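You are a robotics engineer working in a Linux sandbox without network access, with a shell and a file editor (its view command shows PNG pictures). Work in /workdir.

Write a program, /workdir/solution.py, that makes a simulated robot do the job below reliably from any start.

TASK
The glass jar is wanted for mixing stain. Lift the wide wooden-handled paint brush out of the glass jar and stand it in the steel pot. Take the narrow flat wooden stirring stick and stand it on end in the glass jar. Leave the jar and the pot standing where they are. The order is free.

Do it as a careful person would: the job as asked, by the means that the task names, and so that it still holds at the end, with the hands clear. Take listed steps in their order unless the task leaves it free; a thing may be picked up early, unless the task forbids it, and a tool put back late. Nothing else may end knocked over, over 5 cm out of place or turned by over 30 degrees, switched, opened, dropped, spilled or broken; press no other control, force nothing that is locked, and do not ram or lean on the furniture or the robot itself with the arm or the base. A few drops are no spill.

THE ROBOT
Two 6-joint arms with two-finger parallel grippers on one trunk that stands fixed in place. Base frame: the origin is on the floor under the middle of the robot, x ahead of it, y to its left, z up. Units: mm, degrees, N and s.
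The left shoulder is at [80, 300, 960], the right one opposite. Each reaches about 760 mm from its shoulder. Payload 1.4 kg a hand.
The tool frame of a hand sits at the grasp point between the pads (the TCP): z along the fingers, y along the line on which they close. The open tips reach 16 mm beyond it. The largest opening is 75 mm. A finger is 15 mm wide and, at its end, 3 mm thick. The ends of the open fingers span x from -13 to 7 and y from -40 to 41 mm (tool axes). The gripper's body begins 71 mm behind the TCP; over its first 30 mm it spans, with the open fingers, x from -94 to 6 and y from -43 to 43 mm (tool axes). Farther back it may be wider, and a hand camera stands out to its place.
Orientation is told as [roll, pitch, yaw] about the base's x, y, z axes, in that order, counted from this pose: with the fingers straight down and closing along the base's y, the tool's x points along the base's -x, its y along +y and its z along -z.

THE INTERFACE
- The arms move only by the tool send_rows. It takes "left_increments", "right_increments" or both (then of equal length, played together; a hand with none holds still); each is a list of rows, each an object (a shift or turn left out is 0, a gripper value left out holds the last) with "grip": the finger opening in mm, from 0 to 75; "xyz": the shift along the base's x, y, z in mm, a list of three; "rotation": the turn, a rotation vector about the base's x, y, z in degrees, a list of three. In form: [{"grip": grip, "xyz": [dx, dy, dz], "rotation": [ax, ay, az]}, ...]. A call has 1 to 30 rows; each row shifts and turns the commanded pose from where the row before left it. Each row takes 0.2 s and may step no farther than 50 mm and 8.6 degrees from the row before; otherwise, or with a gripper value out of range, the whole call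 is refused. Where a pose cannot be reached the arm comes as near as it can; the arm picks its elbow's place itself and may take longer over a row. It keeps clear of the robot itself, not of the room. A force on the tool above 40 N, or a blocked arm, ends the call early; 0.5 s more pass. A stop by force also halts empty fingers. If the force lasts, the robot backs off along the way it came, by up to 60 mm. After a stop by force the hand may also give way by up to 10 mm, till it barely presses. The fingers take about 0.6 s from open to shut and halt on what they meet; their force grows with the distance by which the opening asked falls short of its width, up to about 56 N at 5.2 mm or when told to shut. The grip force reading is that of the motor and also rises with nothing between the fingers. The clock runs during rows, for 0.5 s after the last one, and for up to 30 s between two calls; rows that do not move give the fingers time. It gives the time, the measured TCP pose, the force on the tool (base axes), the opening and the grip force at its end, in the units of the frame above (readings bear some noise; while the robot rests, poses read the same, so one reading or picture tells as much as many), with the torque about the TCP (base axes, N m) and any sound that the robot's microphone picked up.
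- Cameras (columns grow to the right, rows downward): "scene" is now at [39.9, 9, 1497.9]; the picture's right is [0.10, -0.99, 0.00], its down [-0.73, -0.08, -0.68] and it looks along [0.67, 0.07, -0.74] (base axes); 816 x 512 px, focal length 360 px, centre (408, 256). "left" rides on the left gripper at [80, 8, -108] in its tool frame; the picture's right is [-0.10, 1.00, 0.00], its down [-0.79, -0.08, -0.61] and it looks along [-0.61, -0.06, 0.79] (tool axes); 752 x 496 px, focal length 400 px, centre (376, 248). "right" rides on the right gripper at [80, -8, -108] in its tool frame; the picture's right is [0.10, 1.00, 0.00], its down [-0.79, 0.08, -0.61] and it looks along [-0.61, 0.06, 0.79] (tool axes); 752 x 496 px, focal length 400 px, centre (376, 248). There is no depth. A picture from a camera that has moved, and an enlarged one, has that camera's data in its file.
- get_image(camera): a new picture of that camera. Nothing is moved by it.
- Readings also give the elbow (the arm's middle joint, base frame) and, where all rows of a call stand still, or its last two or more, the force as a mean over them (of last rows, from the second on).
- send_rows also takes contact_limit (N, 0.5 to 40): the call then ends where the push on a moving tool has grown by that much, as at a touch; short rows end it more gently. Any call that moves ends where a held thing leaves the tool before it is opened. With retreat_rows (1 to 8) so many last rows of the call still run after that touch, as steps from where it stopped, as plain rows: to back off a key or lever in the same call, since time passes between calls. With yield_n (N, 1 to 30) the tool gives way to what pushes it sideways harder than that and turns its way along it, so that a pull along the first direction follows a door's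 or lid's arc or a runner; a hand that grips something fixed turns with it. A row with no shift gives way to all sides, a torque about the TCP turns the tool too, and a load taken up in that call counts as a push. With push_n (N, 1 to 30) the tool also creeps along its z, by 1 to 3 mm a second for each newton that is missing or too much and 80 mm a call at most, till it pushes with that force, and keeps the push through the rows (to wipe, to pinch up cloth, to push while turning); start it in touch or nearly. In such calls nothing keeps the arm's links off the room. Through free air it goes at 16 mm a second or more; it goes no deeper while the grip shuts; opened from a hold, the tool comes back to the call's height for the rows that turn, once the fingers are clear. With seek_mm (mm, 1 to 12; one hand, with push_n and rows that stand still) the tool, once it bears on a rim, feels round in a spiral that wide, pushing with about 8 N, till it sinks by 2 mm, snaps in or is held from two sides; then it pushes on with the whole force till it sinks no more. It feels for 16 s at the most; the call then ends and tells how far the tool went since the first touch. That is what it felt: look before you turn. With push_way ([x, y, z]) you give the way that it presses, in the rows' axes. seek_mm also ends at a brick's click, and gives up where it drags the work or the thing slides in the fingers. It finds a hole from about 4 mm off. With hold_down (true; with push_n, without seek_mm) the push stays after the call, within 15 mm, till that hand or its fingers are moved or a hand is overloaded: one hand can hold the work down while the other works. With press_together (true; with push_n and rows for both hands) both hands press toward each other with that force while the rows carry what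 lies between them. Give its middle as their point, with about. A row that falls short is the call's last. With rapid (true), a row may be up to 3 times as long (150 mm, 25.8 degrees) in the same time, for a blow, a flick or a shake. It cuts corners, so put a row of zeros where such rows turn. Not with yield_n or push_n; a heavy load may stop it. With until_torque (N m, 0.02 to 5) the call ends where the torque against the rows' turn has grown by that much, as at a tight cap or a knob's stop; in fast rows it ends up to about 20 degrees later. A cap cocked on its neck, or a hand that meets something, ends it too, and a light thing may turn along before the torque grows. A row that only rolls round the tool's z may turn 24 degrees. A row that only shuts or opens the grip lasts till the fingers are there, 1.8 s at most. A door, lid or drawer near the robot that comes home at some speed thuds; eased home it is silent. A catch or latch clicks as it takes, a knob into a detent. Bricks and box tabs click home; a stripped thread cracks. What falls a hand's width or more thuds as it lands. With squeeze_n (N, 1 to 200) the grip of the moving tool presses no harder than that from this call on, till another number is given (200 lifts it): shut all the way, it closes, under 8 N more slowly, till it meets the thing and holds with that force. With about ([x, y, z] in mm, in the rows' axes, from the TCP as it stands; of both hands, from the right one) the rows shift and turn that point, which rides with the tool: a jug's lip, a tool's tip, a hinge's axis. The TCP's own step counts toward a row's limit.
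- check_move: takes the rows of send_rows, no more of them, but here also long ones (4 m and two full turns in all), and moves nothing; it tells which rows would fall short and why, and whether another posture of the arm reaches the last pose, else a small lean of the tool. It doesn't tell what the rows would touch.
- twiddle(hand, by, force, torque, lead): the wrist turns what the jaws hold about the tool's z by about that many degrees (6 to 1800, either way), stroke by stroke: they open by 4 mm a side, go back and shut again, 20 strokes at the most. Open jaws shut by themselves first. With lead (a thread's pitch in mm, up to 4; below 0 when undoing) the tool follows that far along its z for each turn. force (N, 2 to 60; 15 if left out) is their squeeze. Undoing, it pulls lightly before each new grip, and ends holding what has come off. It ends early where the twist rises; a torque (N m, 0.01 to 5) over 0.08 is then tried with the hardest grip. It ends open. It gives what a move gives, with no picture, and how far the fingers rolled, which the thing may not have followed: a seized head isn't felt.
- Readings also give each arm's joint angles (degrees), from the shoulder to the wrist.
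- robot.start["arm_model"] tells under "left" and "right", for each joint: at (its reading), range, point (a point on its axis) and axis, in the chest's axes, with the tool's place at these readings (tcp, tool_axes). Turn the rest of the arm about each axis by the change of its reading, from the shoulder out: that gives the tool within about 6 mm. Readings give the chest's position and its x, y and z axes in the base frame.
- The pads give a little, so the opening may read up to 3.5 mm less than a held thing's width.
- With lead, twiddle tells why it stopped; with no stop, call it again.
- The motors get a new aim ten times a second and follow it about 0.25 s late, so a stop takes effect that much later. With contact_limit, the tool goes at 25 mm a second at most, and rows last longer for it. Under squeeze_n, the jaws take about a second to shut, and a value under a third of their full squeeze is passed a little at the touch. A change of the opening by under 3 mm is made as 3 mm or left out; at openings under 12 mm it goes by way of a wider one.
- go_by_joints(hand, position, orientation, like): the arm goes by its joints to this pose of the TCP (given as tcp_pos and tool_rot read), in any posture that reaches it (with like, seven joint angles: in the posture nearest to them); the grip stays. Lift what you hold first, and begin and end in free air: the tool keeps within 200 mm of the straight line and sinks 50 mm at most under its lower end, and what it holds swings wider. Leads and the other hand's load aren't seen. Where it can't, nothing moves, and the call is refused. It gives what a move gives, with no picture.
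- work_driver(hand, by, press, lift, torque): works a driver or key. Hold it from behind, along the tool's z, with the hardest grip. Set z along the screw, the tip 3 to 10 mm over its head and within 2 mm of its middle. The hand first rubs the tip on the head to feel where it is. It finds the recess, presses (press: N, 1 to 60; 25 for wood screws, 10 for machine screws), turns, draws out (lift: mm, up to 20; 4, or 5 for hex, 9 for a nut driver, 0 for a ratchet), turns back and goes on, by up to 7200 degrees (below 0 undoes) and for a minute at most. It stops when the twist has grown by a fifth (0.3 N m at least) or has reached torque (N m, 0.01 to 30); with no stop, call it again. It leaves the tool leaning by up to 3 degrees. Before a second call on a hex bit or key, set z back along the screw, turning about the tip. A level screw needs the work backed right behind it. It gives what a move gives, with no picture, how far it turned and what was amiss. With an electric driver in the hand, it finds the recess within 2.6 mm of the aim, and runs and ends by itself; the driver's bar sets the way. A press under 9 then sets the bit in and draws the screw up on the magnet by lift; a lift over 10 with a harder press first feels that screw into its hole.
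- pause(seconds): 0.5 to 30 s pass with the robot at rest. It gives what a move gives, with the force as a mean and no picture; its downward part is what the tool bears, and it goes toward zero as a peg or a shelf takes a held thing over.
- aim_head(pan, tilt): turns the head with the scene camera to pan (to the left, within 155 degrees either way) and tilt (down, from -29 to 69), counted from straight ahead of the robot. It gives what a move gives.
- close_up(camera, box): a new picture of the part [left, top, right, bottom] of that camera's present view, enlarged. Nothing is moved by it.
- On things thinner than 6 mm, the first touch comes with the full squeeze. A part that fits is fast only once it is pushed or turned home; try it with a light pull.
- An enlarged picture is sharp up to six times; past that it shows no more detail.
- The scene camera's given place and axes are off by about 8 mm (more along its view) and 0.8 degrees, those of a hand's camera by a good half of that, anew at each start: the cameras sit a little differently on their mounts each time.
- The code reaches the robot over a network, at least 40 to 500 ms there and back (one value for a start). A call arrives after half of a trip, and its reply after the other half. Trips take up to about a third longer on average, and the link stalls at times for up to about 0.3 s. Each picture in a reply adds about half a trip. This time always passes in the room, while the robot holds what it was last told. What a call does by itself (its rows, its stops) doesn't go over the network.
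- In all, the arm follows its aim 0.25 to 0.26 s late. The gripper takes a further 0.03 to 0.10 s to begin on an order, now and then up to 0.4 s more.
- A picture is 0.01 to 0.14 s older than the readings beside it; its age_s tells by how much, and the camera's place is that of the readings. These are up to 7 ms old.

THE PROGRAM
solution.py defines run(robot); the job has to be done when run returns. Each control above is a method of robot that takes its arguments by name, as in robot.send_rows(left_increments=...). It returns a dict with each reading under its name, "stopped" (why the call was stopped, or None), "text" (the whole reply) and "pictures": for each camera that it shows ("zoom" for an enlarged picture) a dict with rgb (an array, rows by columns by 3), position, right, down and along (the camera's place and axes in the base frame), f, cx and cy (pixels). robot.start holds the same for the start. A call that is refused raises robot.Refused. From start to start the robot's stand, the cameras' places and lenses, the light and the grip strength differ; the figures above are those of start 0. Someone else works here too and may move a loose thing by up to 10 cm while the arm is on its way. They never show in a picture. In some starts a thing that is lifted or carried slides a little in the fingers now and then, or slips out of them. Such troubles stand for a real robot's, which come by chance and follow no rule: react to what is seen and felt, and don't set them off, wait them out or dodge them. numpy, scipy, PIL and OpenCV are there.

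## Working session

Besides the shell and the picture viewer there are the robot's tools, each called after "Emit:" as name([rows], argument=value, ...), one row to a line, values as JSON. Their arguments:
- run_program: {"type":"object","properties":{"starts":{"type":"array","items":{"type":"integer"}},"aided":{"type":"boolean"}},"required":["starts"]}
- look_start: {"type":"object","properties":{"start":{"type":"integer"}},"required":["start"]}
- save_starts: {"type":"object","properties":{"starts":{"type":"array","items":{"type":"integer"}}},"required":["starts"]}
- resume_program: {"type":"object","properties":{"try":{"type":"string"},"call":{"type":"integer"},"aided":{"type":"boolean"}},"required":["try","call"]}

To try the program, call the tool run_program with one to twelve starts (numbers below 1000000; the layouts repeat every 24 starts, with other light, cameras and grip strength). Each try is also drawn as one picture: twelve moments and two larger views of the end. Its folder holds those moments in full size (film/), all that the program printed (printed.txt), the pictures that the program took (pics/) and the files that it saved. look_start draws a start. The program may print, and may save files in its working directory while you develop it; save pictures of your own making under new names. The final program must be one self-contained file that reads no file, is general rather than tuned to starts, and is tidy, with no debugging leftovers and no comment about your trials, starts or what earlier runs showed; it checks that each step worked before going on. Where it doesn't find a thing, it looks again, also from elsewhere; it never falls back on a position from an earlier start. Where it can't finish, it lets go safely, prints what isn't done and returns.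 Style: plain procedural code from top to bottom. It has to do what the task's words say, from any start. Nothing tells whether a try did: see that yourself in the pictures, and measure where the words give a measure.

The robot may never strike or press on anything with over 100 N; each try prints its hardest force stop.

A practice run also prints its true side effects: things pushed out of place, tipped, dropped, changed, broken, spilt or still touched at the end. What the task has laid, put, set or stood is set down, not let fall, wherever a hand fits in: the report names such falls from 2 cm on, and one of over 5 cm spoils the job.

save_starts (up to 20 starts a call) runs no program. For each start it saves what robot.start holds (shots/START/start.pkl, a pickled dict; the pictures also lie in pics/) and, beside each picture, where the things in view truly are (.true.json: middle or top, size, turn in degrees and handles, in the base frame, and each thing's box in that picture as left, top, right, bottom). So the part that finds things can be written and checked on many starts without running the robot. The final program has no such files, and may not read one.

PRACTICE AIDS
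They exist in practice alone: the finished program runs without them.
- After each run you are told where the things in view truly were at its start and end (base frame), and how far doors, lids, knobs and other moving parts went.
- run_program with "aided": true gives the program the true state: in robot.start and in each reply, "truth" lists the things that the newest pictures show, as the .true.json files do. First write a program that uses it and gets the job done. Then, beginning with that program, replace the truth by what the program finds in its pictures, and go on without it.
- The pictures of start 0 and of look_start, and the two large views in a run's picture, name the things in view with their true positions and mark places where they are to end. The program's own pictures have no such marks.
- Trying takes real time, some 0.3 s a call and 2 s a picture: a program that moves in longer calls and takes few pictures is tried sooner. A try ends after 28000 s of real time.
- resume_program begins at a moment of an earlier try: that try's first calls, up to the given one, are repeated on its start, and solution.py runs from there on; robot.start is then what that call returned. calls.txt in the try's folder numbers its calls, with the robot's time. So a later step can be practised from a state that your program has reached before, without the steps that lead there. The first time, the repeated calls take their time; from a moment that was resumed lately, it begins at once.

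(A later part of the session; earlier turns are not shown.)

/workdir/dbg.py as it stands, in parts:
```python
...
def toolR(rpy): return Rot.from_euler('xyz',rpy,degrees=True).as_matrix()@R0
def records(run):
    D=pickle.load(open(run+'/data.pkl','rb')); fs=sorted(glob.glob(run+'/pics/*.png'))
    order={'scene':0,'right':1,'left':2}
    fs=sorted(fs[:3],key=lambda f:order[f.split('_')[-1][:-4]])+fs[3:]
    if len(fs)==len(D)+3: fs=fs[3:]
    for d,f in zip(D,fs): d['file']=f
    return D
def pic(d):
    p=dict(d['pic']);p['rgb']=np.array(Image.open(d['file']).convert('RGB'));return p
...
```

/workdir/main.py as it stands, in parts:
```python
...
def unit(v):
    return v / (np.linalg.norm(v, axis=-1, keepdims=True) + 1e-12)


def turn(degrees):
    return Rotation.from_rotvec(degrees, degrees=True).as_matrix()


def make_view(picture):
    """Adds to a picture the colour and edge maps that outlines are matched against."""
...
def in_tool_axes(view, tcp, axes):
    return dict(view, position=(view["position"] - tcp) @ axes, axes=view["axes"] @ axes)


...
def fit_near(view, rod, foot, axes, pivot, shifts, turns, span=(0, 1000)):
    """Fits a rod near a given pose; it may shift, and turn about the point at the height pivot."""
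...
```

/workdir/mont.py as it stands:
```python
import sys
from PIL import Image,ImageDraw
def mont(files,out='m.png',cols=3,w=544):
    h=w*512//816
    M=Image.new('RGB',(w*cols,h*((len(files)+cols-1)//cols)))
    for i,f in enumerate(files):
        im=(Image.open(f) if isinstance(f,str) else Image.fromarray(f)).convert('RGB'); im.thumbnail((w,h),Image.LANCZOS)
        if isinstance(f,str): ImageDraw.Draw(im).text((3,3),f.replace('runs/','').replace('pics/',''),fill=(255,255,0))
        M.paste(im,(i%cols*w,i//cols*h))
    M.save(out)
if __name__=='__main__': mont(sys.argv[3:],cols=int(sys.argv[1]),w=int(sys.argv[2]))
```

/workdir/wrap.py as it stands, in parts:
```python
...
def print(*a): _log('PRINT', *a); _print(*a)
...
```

```bash
cd /workdir && grep -v "fit[0-9]" runs/017_start45/log.txt | sed 's/advance>//' | cut -c1-200 | sed -n '20,110p'
```

```text
CHECK fetch>choose_grasp>can_reach every row is in reach
#34 54.8 fetch>take r [400, 65, 1052] F[-2, -4, -2] w75.0 | brush [550, 80, 959] y-90 t0 f854 stick [517, 270, 1128] y-97 t7 f1004 [550, 80] [550, -80] 
#35 56.8 fetch>take r [475, 72, 1009] F[-3, -4, 0] w75.0 | brush [550, 80, 959] y-90 t0 f854 stick [517, 270, 1128] y-97 t7 f1004 [550, 80] [550, -80] 
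#37 59.3 fetch>take r [504, 86, 1034] F[-6, -8, 1] w75.0 | brush [550, 80, 959] y-90 t0 f854 stick [517, 270, 1129] y-97 t7 f1004 [550, 80] [550, -80] 
#39 61.8 fetch>take r [536, 79, 1038] F[-4, -6, 1] w75.0 | brush [550, 80, 959] y-90 t0 f854 stick [517, 270, 1129] y-97 t7 f1004 [550, 80] [550, -80] 
#40 62.8 fetch>take r [536, 82, 1036] F[-3, -4, 0] w75.0 | brush [550, 80, 959] y-90 t0 f854 stick [517, 270, 1129] y-97 t7 f1004 [550, 80] [550, -80] 
#42 65.1 fetch>take>set_grip r [537, 82, 1035] F[-4, -4, 0] w21.6 | brush [550, 80, 959] y-90 t0 f854 stick [517, 270, 1129] y-97 t7 f1005 [550, 80] [550, -80] 
   HOLD brush grip 151 at [0, 0, -9] axis [0, 0] w 21.6 footz 854 |  brush [550, 80, 959] y-90 t0 f854 stick [517, 270, 1129] y-97 t7 f1005 [550, 80] [550, -80]
#44 71.3 fetch>lift_clear>carry r [499, 45, 1167] F[2, 2, -2] w21.7 | brush [518, 47, 1079] y-48 t10 f972 stick [518, 270, 1129] y-97 t7 f1005 [544, 82] [550, -80] 
#45 72.7 fetch>lift_clear>carry r [495, 40, 1183] F[3, 4, -3] w21.7 | brush [516, 45, 1094] y-47 t13 f988 stick [518, 270, 1129] y-97 t7 f1005 [544, 82] [550, -80] 
   HOLD brush grip 151 at [0, 0, -9] axis [0, 1] w 21.7 footz 1011 |  brush [516, 45, 1095] y-47 t13 f988 stick [518, 270, 1129] y-97 t7 f1005 [544, 82] [550, -80]
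#47 76.3 put>carry r [527, -92, 1188] F[2, 2, -2] w21.7 | brush [534, -93, 1101] y-63 t8 f994 stick [518, 270, 1130] y-97 t7 f1005 [544, 82] [550, -80] 
   HOLD brush grip 151 at [0, 0, -10] axis [0, 1] w 21.7 footz 1007 |  brush [534, -93, 1102] y-63 t8 f995 stick [518, 270, 1130] y-97 t7 f1005 [544, 82] [550, -80]
#50 80.3 put>centre_over>centre_over>carry r [549, -94, 1197] F[-4, -1, -2] w21.7 | brush [558, -94, 1111] y-64 t7 f1004 stick [518, 270, 1130] y-97 t7 f1005 [544, 82] [550, -80] 
#51 81.5 put>centre_over>centre_over>carry r [554, -92, 1188] F[-2, -1, 0] w21.7 | brush [562, -92, 1102] y-63 t7 f995 stick [518, 270, 1130] y-97 t7 f1005 [544, 82] [550, -80] 
   HOLD brush grip 151 at [0, 0, -10] axis [0, 1] w 21.7 footz 1003 |  brush [562, -92, 1102] y-63 t7 f995 stick [518, 270, 1130] y-97 t7 f1005 [544, 82] [550, -80]
HOVER brush est foot-base [1, 0, 153] est mid-base [1, 0, 258] |  brush [562, -92, 1102] y-63 t7 f995 stick [518, 270, 1130] y-97 t7 f1005 [544, 82] [550, -80]
#54 84.0 put>lower>carry r [554, -92, 1179] F[0, 0, 2] w21.7 | brush [562, -92, 1093] y-63 t7 f986 stick [518, 270, 1130] y-97 t7 f1005 [544, 82] [550, -80] 
#55 85.4 put>lower>carry r [554, -92, 1166] F[2, 1, 1] w21.7 | brush [562, -92, 1080] y-63 t7 f973 stick [518, 270, 1130] y-97 t7 f1006 [544, 82] [550, -80] 
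#56 86.6 put>lower>carry r [553, -92, 1152] F[0, 1, 2] w21.7 | brush [561, -93, 1066] y-63 t7 f959 stick [518, 271, 1130] y-97 t7 f1006 [544, 82] [550, -80] 
#57 87.8 put>lower>carry r [554, -92, 1138] F[0, 0, 2] w21.7 | brush [561, -93, 1052] y-63 t7 f945 stick [518, 271, 1130] y-97 t7 f1006 [544, 82] [550, -80] 
#58 89.0 put>lower>carry r [554, -92, 1123] F[1, -1, 2] w21.7 | brush [562, -93, 1037] y-63 t7 f931 stick [518, 271, 1130] y-97 t7 f1006 [544, 82] [550, -80] 
#59 90.2 put>lower>carry r [553, -92, 1112] F[-1, 0, 2] w21.7 | brush [561, -93, 1027] y-63 t7 f920 stick [518, 271, 1130] y-97 t7 f1006 [544, 82] [550, -80] 
#60 91.3 put>lower>carry r [554, -92, 1097] F[-1, 0, 3] w21.7 | brush [561, -92, 1012] y-63 t7 f905 stick [518, 271, 1130] y-97 t7 f1006 [544, 82] [550, -80] 
#61 92.5 put>lower>carry r [554, -91, 1082] F[-1, 0, 2] w21.7 | brush [561, -92, 997] y-63 t8 f890 stick [518, 271, 1130] y-97 t7 f1006 [544, 82] [550, -80] 
#62 93.9 put>lower>carry r [553, -92, 1069] F[0, 0, 3] w21.7 | brush [560, -92, 984] y-63 t8 f877 stick [518, 271, 1130] y-97 t7 f1006 [544, 82] [550, -80] 
#63 95.1 put>lower>carry r [553, -92, 1055] F[0, 0, 2] w21.7 | brush [560, -92, 970] y-63 t7 f863 stick [518, 271, 1130] y-97 t7 f1006 [544, 82] [550, -81] 
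#64 96.1 put>lower r [553, -91, 1051] F[3, 1, 1] w21.7 | brush [560, -92, 966] y-63 t7 f859 stick [518, 271, 1130] y-97 t7 f1006 [544, 82] [550, -81] 
#65 97.1 put>lower r [553, -92, 1045] F[1, 1, 2] w21.7 | brush [560, -92, 961] y-63 t7 f854 stick [518, 271, 1130] y-97 t7 f1006 [544, 82] [550, -81] 
#66 98.1 put>lower r [553, -92, 1045] F[0, 1, 4] w21.7 | brush [561, -92, 961] y-63 t7 f854 stick [518, 271, 1130] y-97 t7 f1006 [544, 82] [551, -82] 
#67 99.0 put>lower r [553, -92, 1045] F[2, 3, 3] w21.7 | brush [562, -92, 961] y-63 t7 f854 stick [518, 271, 1130] y-97 t7 f1006 [544, 82] [552, -82] 
#68 100.0 put>lower r [553, -92, 1045] F[-3, -1, 4] w21.7 | brush [563, -91, 961] y-63 t7 f854 stick [518, 271, 1130] y-97 t7 f1006 [544, 82] [553, -82] 
#69 101.0 put>lower r [554, -92, 1046] F[-1, 1, -2] w21.7 | brush [563, -91, 961] y-63 t7 f854 stick [518, 271, 1130] y-97 t7 f1006 [544, 82] [553, -82] 
OPEN right |  brush [563, -91, 961] y-63 t7 f854 stick [518, 271, 1130] y-97 t7 f1006 [544, 82] [553, -82]
#70 102.0 put>let_go>let_go>set_grip r [554, -92, 1046] F[0, 0, -2] w21.8 | brush [563, -91, 961] y-63 t7 f854 stick [518, 271, 1130] y-97 t7 f1006 [544, 82] [553, -82] 
#71 103.0 put>let_go>let_go>set_grip r [554, -92, 1046] F[-1, -1, -1] w22.0 | brush [563, -91, 961] y-63 t7 f854 stick [518, 271, 1131] y-97 t7 f1006 [544, 82] [553, -82] 
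#72 104.0 put>let_go>let_go>set_grip r [554, -92, 1044] F[-1, 2, -1] w25.0 | brush [560, -92, 960] y-62 t7 f854 stick [518, 271, 1131] y-97 t7 f1006 [544, 82] [553, -82] 
#73 105.4 put>let_go>let_go>set_grip r [554, -92, 1040] F[0, 0, -1] w74.8 | brush [539, -93, 957] y-53 t14 f853 stick [518, 271, 1131] y-97 t7 f1006 [544, 82] [553, -82] 
#74 107.2 rest r [492, -119, 1062] F[4, 3, -2] w74.8 | brush [539, -93, 957] y-53 t14 f853 stick [518, 271, 1131] y-97 t7 f1006 [544, 82] [553, -82] 
#75 108.9 rest r [400, -122, 1084] F[3, 0, 0] w74.8 | brush [539, -93, 957] y-53 t14 f853 stick [518, 271, 1131] y-97 t7 f1006 [544, 82] [553, -82] 
#76 111.0 rest r [399, -298, 1078] F[4, 0, -1] w74.8 | brush [539, -93, 957] y-53 t14 f853 stick [518, 271, 1131] y-97 t7 f1006 [544, 82] [553, -82] 
#78 115.3 put>carry l [576, 73, 1200] F[-5, 2, -4] w21.8 | brush [539, -93, 957] y-53 t14 f853 stick [564, 78, 1133] y-116 t4 f1008 [544, 82] [553, -82] 
   HOLD stick grip 194 at [0, 0, -9] axis [0, 0] w 21.8 footz 1012 |  brush [539, -93, 957] y-53 t14 f853 stick [564, 78, 1133] y-116 t4 f1008 [544, 82] [553, -82]
#81 117.6 put>centre_over>centre_over>carry l [557, 75, 1197] F[4, -1, 0] w21.8 | brush [539, -93, 957] y-53 t14 f853 stick [545, 80, 1129] y-117 t3 f1004 [544, 82] [553, -82] 
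#82 118.8 put>centre_over>centre_over>carry l [552, 78, 1200] F[4, -2, 1] w21.8 | brush [539, -93, 957] y-53 t14 f853 stick [540, 82, 1133] y-117 t3 f1008 [544, 82] [553, -82] 
   HOLD stick grip 195 at [0, 0, -9] axis [0, -1] w 21.8 footz 1012 |  brush [539, -93, 957] y-53 t14 f853 stick [540, 82, 1133] y-117 t3 f1008 [544, 82] [553, -82]
HOVER stick est foot-base [-1, -1, 162] est mid-base [-2, 0, 287] |  brush [539, -93, 957] y-53 t14 f853 stick [540, 82, 1133] y-117 t3 f1008 [544, 82] [553, -82]
#85 121.2 put>lower>carry l [552, 77, 1186] F[2, -2, 0] w21.8 | brush [539, -93, 957] y-53 t14 f853 stick [540, 83, 1118] y-117 t3 f993 [544, 82] [553, -82] 
#86 122.5 put>lower>carry l [553, 78, 1174] F[2, -2, 1] w21.8 | brush [539, -93, 957] y-53 t14 f853 stick [540, 82, 1107] y-117 t3 f982 [544, 82] [553, -82] 
#87 123.9 put>lower>carry l [553, 78, 1167] F[1, 2, 1] w21.8 | brush [539, -93, 957] y-53 t14 f853 stick [541, 83, 1100] y-117 t4 f975 [544, 82] [553, -82] 
#88 125.3 put>lower>carry l [554, 77, 1154] F[-1, 1, 2] w21.8 | brush [539, -93, 957] y-53 t14 f853 stick [542, 84, 1087] y-117 t3 f962 [544, 82] [553, -82] 
#89 126.7 put>lower>carry l [554, 76, 1139] F[2, 0, 2] w21.8 | brush [539, -93, 957] y-53 t14 f853 stick [542, 82, 1072] y-117 t3 f947 [544, 82] [553, -82] 
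#90 127.9 put>lower>carry l [554, 76, 1125] F[0, 0, 3] w21.8 | brush [539, -93, 957] y-53 t14 f853 stick [541, 81, 1058] y-117 t3 f933 [544, 82] [553, -82] 
#91 129.5 put>lower>carry l [549, 79, 1104] F[2, -2, 0] w21.8 | brush [539, -93, 957] y-53 t14 f853 stick [536, 83, 1036] y-117 t3 f911 [544, 82] [553, -82] 
#92 131.1 put>lower>carry l [534, 86, 1087] F[2, -2, 1] w21.8 | brush [539, -93, 957] y-53 t14 f853 stick [524, 89, 1020] y-117 t6 f895 [544, 82] [553, -82] 
#93 132.4 put>lower>carry l [525, 91, 1075] F[2, -2, 1] w21.8 | brush [539, -93, 957] y-53 t14 f853 stick [517, 93, 1008] y-117 t8 f883 [544, 82] [553, -82] 
#94 133.8 put>lower>carry l [524, 91, 1067] F[0, -1, 2] w21.8 | brush [539, -93, 957] y-53 t14 f853 stick [517, 93, 1000] y-117 t9 f876 [544, 82] [553, -82] 
#95 135.2 put>lower>carry l [525, 90, 1053] F[-3, 0, 2] w21.8 | brush [539, -93, 957] y-53 t14 f853 stick [517, 93, 986] y-117 t8 f862 [544, 82] [553, -82] 
#96 136.2 put>lower l [525, 91, 1049] F[0, 0, 2] w21.8 | brush [539, -93, 957] y-53 t14 f853 stick [517, 93, 983] y-117 t8 f858 [544, 82] [553, -82] 
#97 137.2 put>lower l [525, 91, 1046] F[0, 1, 2] w21.8 | brush [539, -93, 957] y-53 t14 f853 stick [517, 93, 979] y-117 t8 f855 [544, 82] [553, -82] 
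#98 138.2 put>lower l [525, 91, 1045] F[0, 0, 3] w21.8 | brush [539, -93, 957] y-53 t14 f853 stick [518, 92, 978] y-117 t9 f854 [544, 82] [553, -82] 
#99 139.2 put>lower l [525, 90, 1044] F[-1, 0, 3] w21.8 | brush [539, -93, 957] y-53 t14 f853 stick [519, 92, 978] y-117 t10 f854 [544, 82] [553, -82] 
#100 140.2 put>lower l [526, 91, 1044] F[-1, 0, 5] w21.8 | brush [539, -93, 957] y-53 t14 f853 stick [520, 92, 978] y-117 t10 f854 [544, 82] [553, -82] 
#101 141.1 put>lower l [526, 91, 1044] F[-3, 1, -1] w21.8 | brush [539, -93, 957] y-53 t14 f853 stick [520, 92, 978] y-117 t10 f854 [544, 82] [553, -82] 
OPEN left |  brush [539, -93, 957] y-53 t14 f853 stick [520, 92, 978] y-117 t10 f854 [544, 82] [553, -82]
#102 142.1 put>let_go>let_go>set_grip l [525, 91, 1044] F[0, 0, -3] w22.3 | brush [539, -93, 957] y-53 t14 f853 stick [519, 92, 978] y-117 t10 f854 [544, 82] [553, -82] 
#103 143.1 put>let_go>let_go>set_grip l [526, 91, 1044] F[0, 1, -1] w22.6 | brush [539, -93, 957] y-53 t14 f853 stick [519, 92, 978] y-117 t10 f854 [544, 82] [553, -82] 
#104 144.8 put>let_go>let_go>set_grip l [525, 91, 1042] F[0, -1, 0] w26.5 | brush [539, -93, 957] y-53 t14 f853 stick [515, 93, 976] y-109 t14 f854 [544, 82] [553, -82] 
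#105 146.0 put>let_go>let_go>set_grip l [525, 91, 1042] F[0, -1, 0] w75.0 | brush [539, -93, 957] y-53 t14 f853 stick [515, 93, 976] y-109 t14 f854 [544, 82] [553, -82] 
#106 147.8 rest l [464, 121, 1062] F[5, -3, -2] w75.0 | brush [539, -93, 957] y-53 t14 f853 stick [515, 93, 976] y-109 t14 f854 [544, 82] [553, -82] 
#107 149.5 rest l [396, 122, 1077] F[1, 1, -4] w75.0 | brush [539, -93, 957] y-53 t14 f853 stick [515, 93, 976] y-109 t14 f854 [544, 82] [553, -82] 
#108 151.5 rest l [400, 301, 1082] F[2, -1, 1] w75.0 | brush [539, -93, 957] y-53 t14 f853 stick [515, 93, 976] y-109 t14 f854 [544, 82] [553, -82] 
PRINT done: [True, True]
```

```bash
cd /workdir && for s in 40 48 51; do echo == $s; grep -v "fit[0-9]" runs/017_start$s/log.txt | sed 's/advance>//; s/brush \[[^]]*\] y[-0-9]* t[0-9]* f[0-9]* //' | awk '/HOVER stick/{p=1} p' | head -19 | cut -c1-170; done
```

```text
== 40
HOVER stick est foot-base [1, -2, 161] est mid-base [1, -1, 286] |  stick [642, 78, 1140] y-107 t2 f1015 [650, 80] [650, -80]
#93 142.4 put>lower>carry l [662, 76, 1183] F[9, -1, 3] w21.9 | stick [642, 78, 1126] y-107 t2 f1000 [650, 80] [650, -80] 
#94 143.8 put>lower>carry l [662, 76, 1168] F[6, -2, 2] w21.9 | stick [641, 78, 1110] y-107 t2 f985 [650, 80] [650, -80] 
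#95 145.3 put>lower>carry l [661, 78, 1154] F[6, -2, 2] w21.9 | stick [640, 79, 1096] y-107 t2 f971 [650, 80] [650, -80] 
#96 146.6 put>lower>carry l [661, 77, 1147] F[4, -1, 2] w21.9 | stick [641, 78, 1089] y-107 t2 f964 [650, 80] [650, -80] 
#97 148.2 put>lower>carry l [661, 78, 1135] F[3, 0, 2] w21.9 | stick [641, 79, 1078] y-107 t2 f953 [650, 80] [650, -80] 
#98 149.7 put>lower>carry l [660, 78, 1124] F[2, -1, 2] w21.9 | stick [640, 79, 1067] y-107 t2 f942 [650, 80] [650, -80] 
#99 151.2 put>lower>carry l [656, 78, 1100] F[5, -1, 1] w21.9 | stick [636, 80, 1043] y-107 t2 f917 [650, 80] [650, -80] 
#100 153.0 put>lower>carry l [641, 85, 1085] F[10, -3, 0] w21.9 | stick [623, 84, 1027] y-108 t4 f902 [650, 80] [650, -80] 
#101 154.5 put>lower>carry l [632, 87, 1072] F[8, -3, 0] w21.9 | stick [618, 88, 1015] y-107 t7 f890 [650, 80] [650, -80] 
#102 156.1 put>lower>carry l [630, 88, 1070] F[0, 1, 2] w21.9 | stick [617, 89, 1014] y-107 t8 f890 [650, 80] [650, -80] 
#103 157.6 put>lower>carry l [631, 88, 1066] F[-3, 2, 0] w21.9 | stick [617, 88, 1009] y-107 t8 f885 [650, 80] [650, -80] 
#104 158.7 put>lower l [630, 88, 1061] F[0, 0, -3] w21.9 | stick [614, 89, 1004] y-107 t5 f879 [647, 81] [650, -80] 
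OPEN left |  stick [614, 89, 1004] y-107 t5 f879 [647, 81] [650, -80]
#105 159.8 put>let_go>let_go>set_grip l [630, 88, 1061] F[1, 0, -3] w22.5 | stick [614, 89, 1004] y-107 t5 f879 [647, 81] [650, -80] 
#106 161.0 put>let_go>let_go>set_grip l [630, 88, 1061] F[-1, 0, -2] w22.8 | stick [618, 88, 1004] y-107 t8 f880 [650, 80] [650, -80] 
#107 162.8 put>let_go>let_go>set_grip l [630, 88, 1062] F[0, 0, -2] w26.4 | stick [620, 88, 967] y-105 t26 f854 [650, 80] [650, -80] 
#108 164.4 put>let_go>let_go>set_grip l [630, 88, 1062] F[1, 0, -2] w75.0 | stick [620, 88, 967] y-105 t26 f854 [650, 80] [650, -80] 
#109 166.3 rest l [567, 109, 1092] F[5, -2, -1] w75.0 | stick [620, 88, 967] y-105 t26 f854 [650, 80] [650, -80] 
== 48
HOVER stick est foot-base [3, 1, 161] est mid-base [1, 2, 286] |  stick [649, 86, 1141] y-108 t3 f1016 [650, 80] [650, -80]
#101 137.8 put>lower>carry l [658, 82, 1224] F[1, 0, 2] w21.2 | stick [650, 86, 1128] y-108 t3 f1003 [650, 80] [650, -80] 
#102 139.3 put>lower>carry l [661, 80, 1193] F[12, -4, 5] w21.2 | stick [651, 85, 1097] y-108 t4 f971 [650, 80] [650, -80] 
#103 140.7 put>lower>carry l [657, 82, 1180] F[7, -2, 3] w21.2 | stick [650, 87, 1083] y-107 t3 f958 [650, 80] [650, -80] 
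#104 141.8 put>lower>carry l [656, 82, 1167] F[7, -3, 1] w21.2 | stick [649, 87, 1070] y-107 t3 f945 [650, 80] [650, -80] 
#105 143.2 put>lower>carry l [651, 84, 1153] F[6, -2, 2] w21.2 | stick [645, 88, 1056] y-107 t3 f931 [650, 80] [650, -80] 
#106 144.6 put>lower>carry l [641, 87, 1139] F[6, -3, 1] w21.2 | stick [638, 91, 1042] y-107 t3 f916 [650, 80] [650, -80] 
#107 146.0 put>lower>carry l [632, 91, 1127] F[5, -3, 2] w21.2 | stick [630, 94, 1029] y-107 t3 f904 [650, 80] [650, -80] 
#108 147.4 put>lower>carry l [624, 94, 1113] F[8, -2, 1] w21.2 | stick [624, 95, 1015] y-108 t4 f890 [650, 80] [650, -80] 
#109 148.6 put>lower>carry l [621, 94, 1109] F[6, -3, 2] w21.2 | stick [623, 95, 1012] y-108 t5 f887 [650, 80] [650, -80] 
#110 149.9 put>lower>carry l [620, 95, 1106] F[1, 0, 2] w21.2 | stick [623, 95, 1010] y-108 t6 f885 [650, 80] [650, -80] 
#111 150.9 put>lower l [622, 95, 1106] F[-1, 0, -3] w21.2 | stick [622, 96, 1008] y-108 t4 f883 [649, 82] [650, -80] 
OPEN left |  stick [622, 96, 1008] y-108 t4 f883 [649, 82] [650, -80]
#112 151.9 put>let_go>let_go>set_grip l [622, 94, 1106] F[2, 0, -2] w21.8 | stick [623, 95, 1008] y-108 t5 f883 [650, 82] [650, -80] 
#113 152.9 put>let_go>let_go>set_grip l [622, 94, 1106] F[0, -1, -1] w22.0 | stick [623, 95, 1008] y-108 t5 f883 [650, 82] [650, -80] 
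#114 153.9 put>let_go>let_go>set_grip l [622, 94, 1105] F[0, 0, -1] w25.0 | stick [623, 92, 979] y-109 t7 f854 [650, 82] [650, -80] 
#115 155.1 put>let_go>let_go>set_grip l [622, 94, 1105] F[0, 0, -1] w74.5 | stick [623, 92, 979] y-109 t7 f854 [650, 82] [650, -80] 
#116 156.9 rest l [559, 117, 1134] F[6, -2, 0] w74.5 | stick [623, 92, 979] y-109 t7 f854 [650, 82] [650, -80] 
#117 158.4 rest l [478, 119, 1136] F[7, -2, 2] w74.5 | stick [623, 92, 979] y-109 t7 f854 [650, 82] [650, -80] 
== 51
HOVER stick est foot-base [0, -2, 157] est mid-base [-2, -1, 282] |  stick [595, 83, 1141] y-112 t3 f1015 [601, 80] [600, -80]
#124 176.6 put>lower>carry l [603, 83, 1213] F[4, -2, 3] w21.8 | stick [594, 84, 1128] y-111 t3 f1003 [601, 80] [600, -80] 
#125 178.1 put>lower>carry l [605, 83, 1202] F[3, -1, 2] w21.8 | stick [596, 83, 1117] y-111 t3 f991 [601, 80] [600, -80] 
#126 179.6 put>lower>carry l [606, 83, 1184] F[2, -2, 1] w21.8 | stick [596, 82, 1099] y-112 t3 f973 [601, 80] [600, -80] 
#127 180.9 put>lower>carry l [605, 82, 1171] F[5, -2, 2] w21.8 | stick [596, 82, 1086] y-112 t3 f960 [601, 80] [600, -80] 
#128 182.1 put>lower>carry l [605, 82, 1158] F[4, -2, 1] w21.8 | stick [596, 82, 1072] y-112 t3 f947 [601, 80] [600, -80] 
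#129 183.6 put>lower>carry l [599, 86, 1141] F[5, -3, 1] w21.8 | stick [591, 85, 1055] y-111 t3 f930 [601, 80] [600, -80] 
#130 185.1 put>lower>carry l [587, 91, 1127] F[7, -4, 3] w21.8 | stick [582, 89, 1041] y-112 t3 f915 [601, 80] [600, -80] 
#131 186.6 put>lower>carry l [578, 93, 1111] F[5, -2, 0] w21.8 | stick [575, 91, 1025] y-112 t4 f900 [601, 80] [600, -80] 
#132 188.0 put>lower>carry l [573, 95, 1103] F[4, -1, 0] w21.8 | stick [572, 93, 1017] y-112 t5 f892 [601, 80] [600, -80] 
#133 189.6 put>lower>carry l [571, 96, 1100] F[2, -1, 2] w21.8 | stick [572, 93, 1015] y-112 t6 f890 [601, 80] [600, -80] 
#134 190.7 put>lower l [571, 96, 1099] F[0, 0, -4] w21.8 | stick [569, 94, 1013] y-112 t4 f887 [597, 80] [600, -80] 
OPEN left |  stick [569, 94, 1013] y-112 t4 f887 [597, 80] [600, -80]
#135 191.8 put>let_go>let_go>set_grip l [571, 97, 1099] F[2, 0, -3] w22.3 | stick [570, 94, 1013] y-112 t5 f887 [597, 80] [600, -80] 
#136 192.9 put>let_go>let_go>set_grip l [571, 96, 1099] F[0, 0, -3] w22.6 | stick [570, 94, 1013] y-112 t5 f888 [597, 80] [600, -80] 
#137 194.5 put>let_go>let_go>set_grip l [570, 96, 1099] F[1, 0, 0] w26.1 | stick [570, 91, 979] y-110 t8 f854 [597, 80] [600, -80] 
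#138 196.0 put>let_go>let_go>set_grip l [570, 97, 1099] F[0, -1, -2] w74.8 | stick [570, 91, 979] y-110 t8 f854 [597, 80] [600, -80] 
#139 197.9 rest l [508, 121, 1131] F[4, -1, 1] w74.8 | stick [570, 91, 979] y-110 t8 f854 [597, 80] [600, -80] 
#140 199.3 rest l [472, 122, 1123] F[3, -1, -1] w74.8 | stick [570, 91, 979] y-110 t8 f854 [597, 80] [600, -80] 
```

```bash
cd /workdir && grep -n "fit[0-9]" runs/017_start45/log.txt | sed 's/advance>//' | cut -c1-170 | sed -n '7,30p'; echo; for d in runs/016_start* runs/017_start*; do echo -n "${d:9} "; grep "fit_standing" $d/log.txt | sed 's/.*fit_thing //; s/ (.*//' | head -2 | tr '\n' ' '; grep "HOVER" $d/log.txt | python3 -c "
import sys,re
for l in sys.stdin:
    n=l.split()[1]; est=int(re.search(r'foot-base \[[-\d]+, [-\d]+, (\d+)',l)[1]); m=re.search(r'\|.*'+n+r' \[[^]]*\] y[-\d]+ t(\d+) f(\d+)',l); print(n[0],'dz',est+850-int(m[2]),'t',m[1],end=' ')
print()"; done
```

```text
11:   fit6 pic9 locate>look_into>look_at_vessel>fit_vessel [3.9, -0.8, 0.0] 0.73 (0.2s)
12:   fit7 pic9 locate>look_into>fit_standing>fit_thing [-6.2, 3.7, -34.1, 3.1, -1.3] 0.81 (1.6s)
16:   fit8 pic10 fetch>take>fit_near>fit_thing [9.2, 13.7, 7.0, -2.3, 0.5, 1.5] 0.98 (0.5s)
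19:   fit9 pic11 fetch>take>fit_near>fit_thing [-2.4, 1.1, 3.9, 0.5, -1.1, -0.2] 0.95 (0.5s)
21:   fit10 pic12 fetch>take>fit_near>fit_thing [-0.4, -0.6, -0.7, -0.7, -0.4, -0.0] 0.93 (0.3s)
23:   fit11 pic13 fetch>lift_clear>look_at_hold>look_at_hold>fit_held>fit_near>fit_thing [0.0, 0.1, -0.4, -0.2, -0.1, 0.2] 0.90 (0.2s)
27:   fit12 pic14 fetch>lift_clear>look_at_hold>look_at_hold>fit_held>fit_near>fit_thing [0.0, 0.4, -0.6, -0.3, 0.1, -0.5] 0.94 (0.3s)
32:   fit13 pic15 wait_aside>look_at_hold>look_at_hold>fit_held>fit_near>fit_thing [-0.0, -0.3, 0.3, 0.2, 0.6, 0.4] 0.98 (0.3s)
34:   fit14 pic16 locate>look_into>look_at_vessel>fit_vessel [-4.1, -0.5, -0.0] 0.75 (0.2s)
35:   fit15 pic16 locate>look_into>fit_standing>fit_thing [0.1, -0.9, 0.0, -0.0, -1.2] 0.81 (3.0s)
39:   fit16 pic17 fetch>take>fit_near>fit_thing [-30.4, 18.0, -26.4, 1.5, -4.4, 4.4] 0.92 (0.8s)
41:   fit17 pic18 fetch>take>fit_near>fit_thing [0.7, -0.9, 2.6, 0.6, -1.2, -0.3] 0.96 (0.7s)
44:   fit18 pic19 fetch>take>fit_near>fit_thing [0.6, -0.0, -2.0, 0.5, 0.5, -0.1] 0.92 (0.8s)
46:   fit19 pic20 fetch>lift_clear>look_at_hold>look_at_hold>fit_held>fit_near>fit_thing [-1.0, 0.2, -0.1, 0.6, -0.3, -0.1] 0.86 (0.8s)
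50:   fit20 pic21 fetch>lift_clear>look_at_hold>look_at_hold>fit_held>fit_near>fit_thing [-0.3, 0.1, 0.1, -1.6, 0.9, 0.2] 0.85 (0.7s)
53:   fit21 pic22 put>centre_over>centre_over>look_at_hold>look_at_hold>fit_held>fit_near>fit_thing [-0.1, -0.0, -0.6, -2.7, 0.8, 0.1] 0.91 (0.8s)
55:   fit22 pic23 put>centre_over>centre_over>look_at_vessel>fit_vessel [0.1, -0.0, 0.0] 0.75 (0.2s)
56:   fit23 pic23 put>centre_over>centre_over>fit_near>fit_thing [-26.3, -0.2, -3.3, 5.5, 5.0, -2.0] 0.86 (1.1s)
59:   fit24 pic24 put>centre_over>centre_over>look_at_hold>look_at_hold>fit_held>fit_near>fit_thing [0.1, 0.0, -0.1, -1.8, 0.0, 0.1] 0.93 (0.5s)
61:   fit25 pic25 put>centre_over>centre_over>look_at_vessel>fit_vessel [-0.1, 0.1, 0.0] 0.74 (0.1s)
62:   fit26 pic25 put>centre_over>centre_over>fit_near>fit_thing [0.7, 0.8, 0.0, 5.7, 5.2, -3.5] 0.85 (0.5s)
88:   fit27 pic26 locate>look_into>look_at_vessel>fit_vessel [2.6, -2.3, 0.0] 0.74 (0.1s)
89:   fit28 pic26 locate>look_into>fit_standing>fit_thing [4.2, 7.1, -18.8, -12.8, 20.2] 0.93 (0.8s)
91:   fit29 pic27 put>centre_over>centre_over>look_at_hold>look_at_hold>fit_held>fit_near>fit_thing [0.0, 0.2, -0.7, -0.3, 0.4, -0.1] 0.93 (0.2s)

start28 [11.9, -0.7, -23.9, -0.9, 0.6] 0.93 [1.6, 0.5, 0.8, -0.2, 1.9] 0.84 b dz -3 t 2 s dz -3 t 2 
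start29 [4.8, 0.7, -29.0, 0.2, 0.9] 0.88 [1.8, 0.4, -0.1, 0.2, 2.6] 0.81 b dz -3 t 1 s dz 0 t 1 
start30 [1.6, 0.1, -30.7, 0.5, 0.8] 0.87 [1.2, 0.0, -0.6, 0.2, 0.2] 0.83 b dz -5 t 0 s dz -3 t 1 
start31 [5.2, 1.2, -28.6, -0.8, 0.0] 0.87 [1.2, 0.7, 0.0, -0.8, 0.6] 0.85 b dz -1 t 1 s dz -3 t 3 
start32 [2.7, 1.9, -30.6, -1.0, 1.4] 0.88 [1.8, 0.8, 0.2, -0.8, 1.8] 0.86 b dz 0 t 1 s dz -4 t 2 
start33 [4.8, 0.3, -28.7, 1.1, -0.3] 0.90 [1.6, 0.0, -0.2, 0.5, -0.2] 0.83 b dz -1 t 1 s dz -3 t 1 
start34 [-0.8, 1.5, -32.4, -0.9, 0.3] 0.85 [1.9, 0.8, 0.4, -0.8, -0.1] 0.84 b dz -1 t 1 s dz -2 t 1 
start35 [3.4, 0.9, -29.5, 0.4, -0.3] 0.84 [1.3, 0.5, -0.0, -0.3, 0.2] 0.82 b dz -6 t 2 s dz -1 t 1 
start36 [3.1, 1.5, -29.4, -0.4, -11.7] 0.87 [2.0, 0.7, 0.4, -0.5, 1.0] 0.84 b dz 0 t 3 s dz 0 t 2 
start37 [8.1, 0.8, -27.3, -0.9, -0.1] 0.90 [1.7, 1.0, -0.1, -1.0, 1.3] 0.84 b dz -4 t 1 s dz -5 t 3 
start38 [-4.4, 2.0, -34.4, 0.1, 0.4] 0.86 [1.5, 0.9, 0.3, 0.2, -1.0] 0.84 b dz 0 t 2 s dz -1 t 1 
start39 [-1.0, 2.2, -32.3, 0.1, 1.6] 0.86 [1.9, 0.4, 0.8, -0.2, 1.2] 0.84 b dz 0 t 3 s dz -1 t 3 
start40 [7.2, 0.8, -27.7, -0.8, 4.4] 0.91 [1.3, 0.6, -0.3, -0.4, 1.1] 0.85 b dz -3 t 1 s dz -4 t 2 
start41 [11.1, -1.2, -25.1, -0.1, 0.3] 0.94 [-0.4, 0.1, -2.4, -0.2, 1.1] 0.83 b dz -3 t 4 s dz -2 t 1 
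start42 [-2.1, 1.0, -31.9, 0.0, 0.6] 0.87 [0.3, 0.6, 0.0, -0.1, -1.2] 0.85 b dz 1 t 2 s dz 3 t 3 
start43 [10.1, -0.1, -26.1, -0.2, 0.5] 0.90 [1.3, 0.3, -0.6, -0.2, 0.5] 0.84 b dz -2 t 2 s dz -2 t 0 
start44 [7.0, 0.8, -27.7, -0.3, 0.6] 0.92 [1.6, 0.8, 0.2, -0.5, 0.9] 0.83 b dz -4 t 3 s dz -4 t 4 
start45 [-6.2, 3.7, -34.1, 3.1, -1.3] 0.81 [0.1, -0.9, 0.0, -0.0, -1.2] 0.81 b dz 8 t 7 s dz 4 t 3 
start46 [-2.4, 1.5, -33.1, 0.5, 0.0] 0.86 [1.6, 0.2, 0.3, -0.0, 0.6] 0.85 b dz 1 t 2 s dz -7 t 6 
start47 [9.7, 0.2, -26.1, -0.5, 1.2] 0.90 [1.4, 0.3, -0.3, -0.5, 1.2] 0.85 b dz -3 t 1 s dz -6 t 4 
start48 [6.0, 0.7, -24.9, -0.6, -12.1] 0.92 [-1.2, 0.3, -0.7, -0.7, 1.3] 0.88 b dz -2 t 1 s dz -5 t 3 
start49 [7.7, -0.2, -27.2, 0.1, -0.3] 0.89 [0.5, 0.1, -1.2, -0.3, 0.6] 0.84 b dz -4 t 1 s dz -2 t 0 
start50 [-6.3, 1.5, -34.5, 0.1, 1.6] 0.82 [0.1, 0.2, -0.2, 0.0, 0.5] 0.82 b dz -3 t 4 s dz 0 t 3 
start51 [-1.0, 2.9, -32.8, 0.7, 0.7] 0.86 [2.0, 0.7, 0.4, 0.1, 0.0] 0.82 b dz 3 t 1 s dz -8 t 3 
```

```bash
cd /workdir && cat show.py dbg.py; python3 - <<'E'
import glob,re,numpy as np
A=[];C=[]
for d in sorted(glob.glob('runs/01[4-7]_start*')):
    L=open(d+'/log.txt').read().split('\n'); first=False;fc=False
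    for l in L:
        if l.startswith('CHECK'): first=True
        m=re.search(r'take>fit_near>fit_thing (\[.*\]) ([\d.]+)',l)
        if m and first: A.append(eval(m[1])+[float(m[2])]); first=False
        if 'put>carry' in l: fc=True
        m=re.search(r'centre_over>fit_near>fit_thing (\[.*\]) ([\d.]+)',l)
        if m and fc: C.append(eval(m[1])+[float(m[2])]); fc=False
np.set_printoptions(precision=1,suppress=True)
for X in (A,C):
    X=np.array(X);print(len(X),'mean',X.mean(0),'sd',X.std(0),'min',X.min(0),'max',X.max(0))
E
```

```text
import sys
from dbg import *
def overlay(run,k):
    D=records(run);F=pickle.load(open(run+'/fits.pkl','rb'));f=F[k];im=pic(D[f['pic']])['rgb'].copy()
    for p in f['points']:
        if np.abs(p).max()<5000: cv2.circle(im,tuple(((p-.5)*8).astype(int).tolist()),12,(0,255,0),-1,cv2.LINE_AA,3)
    cv2.putText(im,f"{run[5:]} fit{k} {f['share']:.2f}",(5,22),0,.7,(255,255,0),2);return im
if __name__=='__main__':
    ims=[]
    for a in sys.argv[3:]:
        run,ks=a.split(':');ims+=[overlay('runs/'+run,int(k)) for k in ks.split(',')]
    mont(ims,cols=int(sys.argv[1]),w=int(sys.argv[2]))
import pickle,glob,json,time,numpy as np,cv2
from PIL import Image
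from scipy.spatial.transform import Rotation as Rot
from mont import mont
R0=np.diag([-1.,1,-1])
def toolR(rpy): return Rot.from_euler('xyz',rpy,degrees=True).as_matrix()@R0
def records(run):
    D=pickle.load(open(run+'/data.pkl','rb')); fs=sorted(glob.glob(run+'/pics/*.png'))
    order={'scene':0,'right':1,'left':2}
    fs=sorted(fs[:3],key=lambda f:order[f.split('_')[-1][:-4]])+fs[3:]
    if len(fs)==len(D)+3: fs=fs[3:]
    for d,f in zip(D,fs): d['file']=f
    return D
def pic(d):
    p=dict(d['pic']);p['rgb']=np.array(Image.open(d['file']).convert('RGB'));return p
def draw(V,im,view,pieces,w,col=(0,255,0)):
    pl,n=V.in_picture(view,pieces)
    for p,q,ww in zip(pl[0],n[0],w[0]):
        if ww>0.05 and np.abs(p).max()<5000:
            cv2.circle(im,tuple(((p-.5)*8).astype(int).tolist()),10,col,-1,cv2.LINE_AA,3)
def drawthing(V,im,view,shape,foot,axes,span=(0,1000),col=(0,255,0)):
    pc,w,_=V.outline(shape,view['position'],foot[None],axes[None],span);draw(V,im,view,pc,w,col)
63 mean [-7.6 -4.5  5.7  0.2 -1.1 -0.4  1. ] sd [14.  11.3 13.6  1.   1.9  2.7  0. ] min [-38.1 -25.8 -26.4  -3.8  -5.6  -8.6   0.9] max [24.4 20.8 41.4  2.5  2.   4.4  1. ]
74 mean [ 3.9  0.5 -0.9 -0.   0.9 -1.7  0.9] sd [8.8 5.  1.3 1.9 1.3 2.5 0.1] min [-26.3 -10.7  -4.4  -4.3  -2.6  -8.3   0.7] max [23.8 12.8  1.8  5.5  5.7  5.1  1. ]
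```

```bash
cd /workdir && cat > t5.py <<'E'
import sys,importlib
from dbg import *
import main as V
rng=np.random.default_rng(1)
def true_pose(S,rod):
    t=S['stain brush' if rod is V.BRUSH else 'stir stick'];c=np.array(t['centre'],float)
    axis=np.array([0,0,1.]) if rod is V.BRUSH else np.array([-np.sin(np.radians(15)),0,np.cos(np.radians(15))])
    w=np.array([0,1.,0]);return c-axis*rod['length']/2,np.c_[w,np.cross(axis,w),axis]
res={}
spreads=[[16,18,20],[22,22,22]]
for run in sorted(glob.glob('runs/017_start*'))[:8]:
    D=records(run);prev=''
    for d in D:
        if 'take' in d['where'] and 'take' not in prev:
            hand=d['cam'];rod=V.STICK if hand=='left' else V.BRUSH;S=d['state']
            tcp,tool=np.array(S[hand+'_tcp_pos']),toolR(S[hand+'_tool_rot'])
            view=V.in_tool_axes(V.make_view(pic(d)),tcp,tool)
            f,a=true_pose(S,rod);sp=(rod['grip']-90,1000)
            f,a,s=V.fit_near(view,rod,tool.T@(f-tcp),tool.T@a,rod['grip'],[16,18,20],[6,4,4],sp)
            if s>.85:
              g=f+rod['grip']*a[:,2]
              for mag in (45,60):
                for k in range(3):
                    off=V.unit(rng.normal(size=3))*mag;a0=V.turn(rng.normal(size=3)*3)@a;f0=g+off-rod['grip']*a0[:,2]
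                    for i,spread in enumerate(spreads):
                        f1,a1,s1=V.fit_near(view,rod,f0,a0,rod['grip'],spread,[6,4,4],sp)
                        e=np.linalg.norm(f1+rod['grip']*a1[:,2]-g)
                        res.setdefault((mag,i,rod['name']),[]).append((round(e),round(s1,2)))
        prev=d['where']
for k,v in sorted(res.items()): print(k,len(v),'bad',[x for x in v if x[0]>10])
E
time python3 t5.py
```

```text
(45, 0, 'brush') 24 bad []
(45, 0, 'stick') 24 bad []
(45, 1, 'brush') 24 bad []
(45, 1, 'stick') 24 bad []
(60, 0, 'brush') 24 bad [(26, np.float64(0.7)), (12, np.float64(0.84))]
(60, 0, 'stick') 24 bad [(23, np.float64(0.81)), (48, np.float64(0.77)), (51, np.float64(0.55)), (46, np.float64(0.79)), (33, np.float64(0.77)), (48, np.float64(0.68))]
(60, 1, 'brush') 24 bad []
(60, 1, 'stick') 24 bad []
real	1m25.213s
user	1m22.168s
sys	0m7.348s
```

```bash
cd /workdir && python3 - <<'E'
import glob,re,numpy as np
R={'brush':[],'stick':[]}
for d in sorted(glob.glob('runs/01[5-7]_start*')):
    for l in open(d+'/log.txt').read().split('\n'):
        m=re.search(r'centre_over>fit_near>fit_thing (\[.*\]) ([\d.]+)',l)
        if m: x=np.array(eval(m[1]))
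        if l.startswith('HOVER'):
            n=l.split()[1];V=[np.array(eval(v),float) for v in re.findall(r'\[[^]]*\]',l)]
            ef,em,b,s,jar,pot=V;half=105 if n=='brush' else 125
            mid=(b if n=='brush' else s)[:2]-(pot if n=='brush' else jar)
            err=np.degrees((mid-em[:2])/half)   # true lean minus believed lean, toward x, y
            R[n].append([*err,x[4],-x[3]])
for n,r in R.items():
    r=np.array(r);print(n,len(r),'rms before',np.sqrt((r[:,:2]**2).mean(0)).round(1),'after',np.sqrt(((r[:,:2]-r[:,2:])**2).mean(0)).round(1),'max',np.abs(r[:,:2]).max(0).round(1),np.abs(r[:,:2]-r[:,2:]).max(0).round(1))
E
```

```text
brush 30 rms before [3. 2.] after [2.8 1.1] max [6.5 6.5] [5.3 2.1]
stick 30 rms before [1.5 1.6] after [1.9 0.9] max [4.1 3.7] [4.7 2.9]
```

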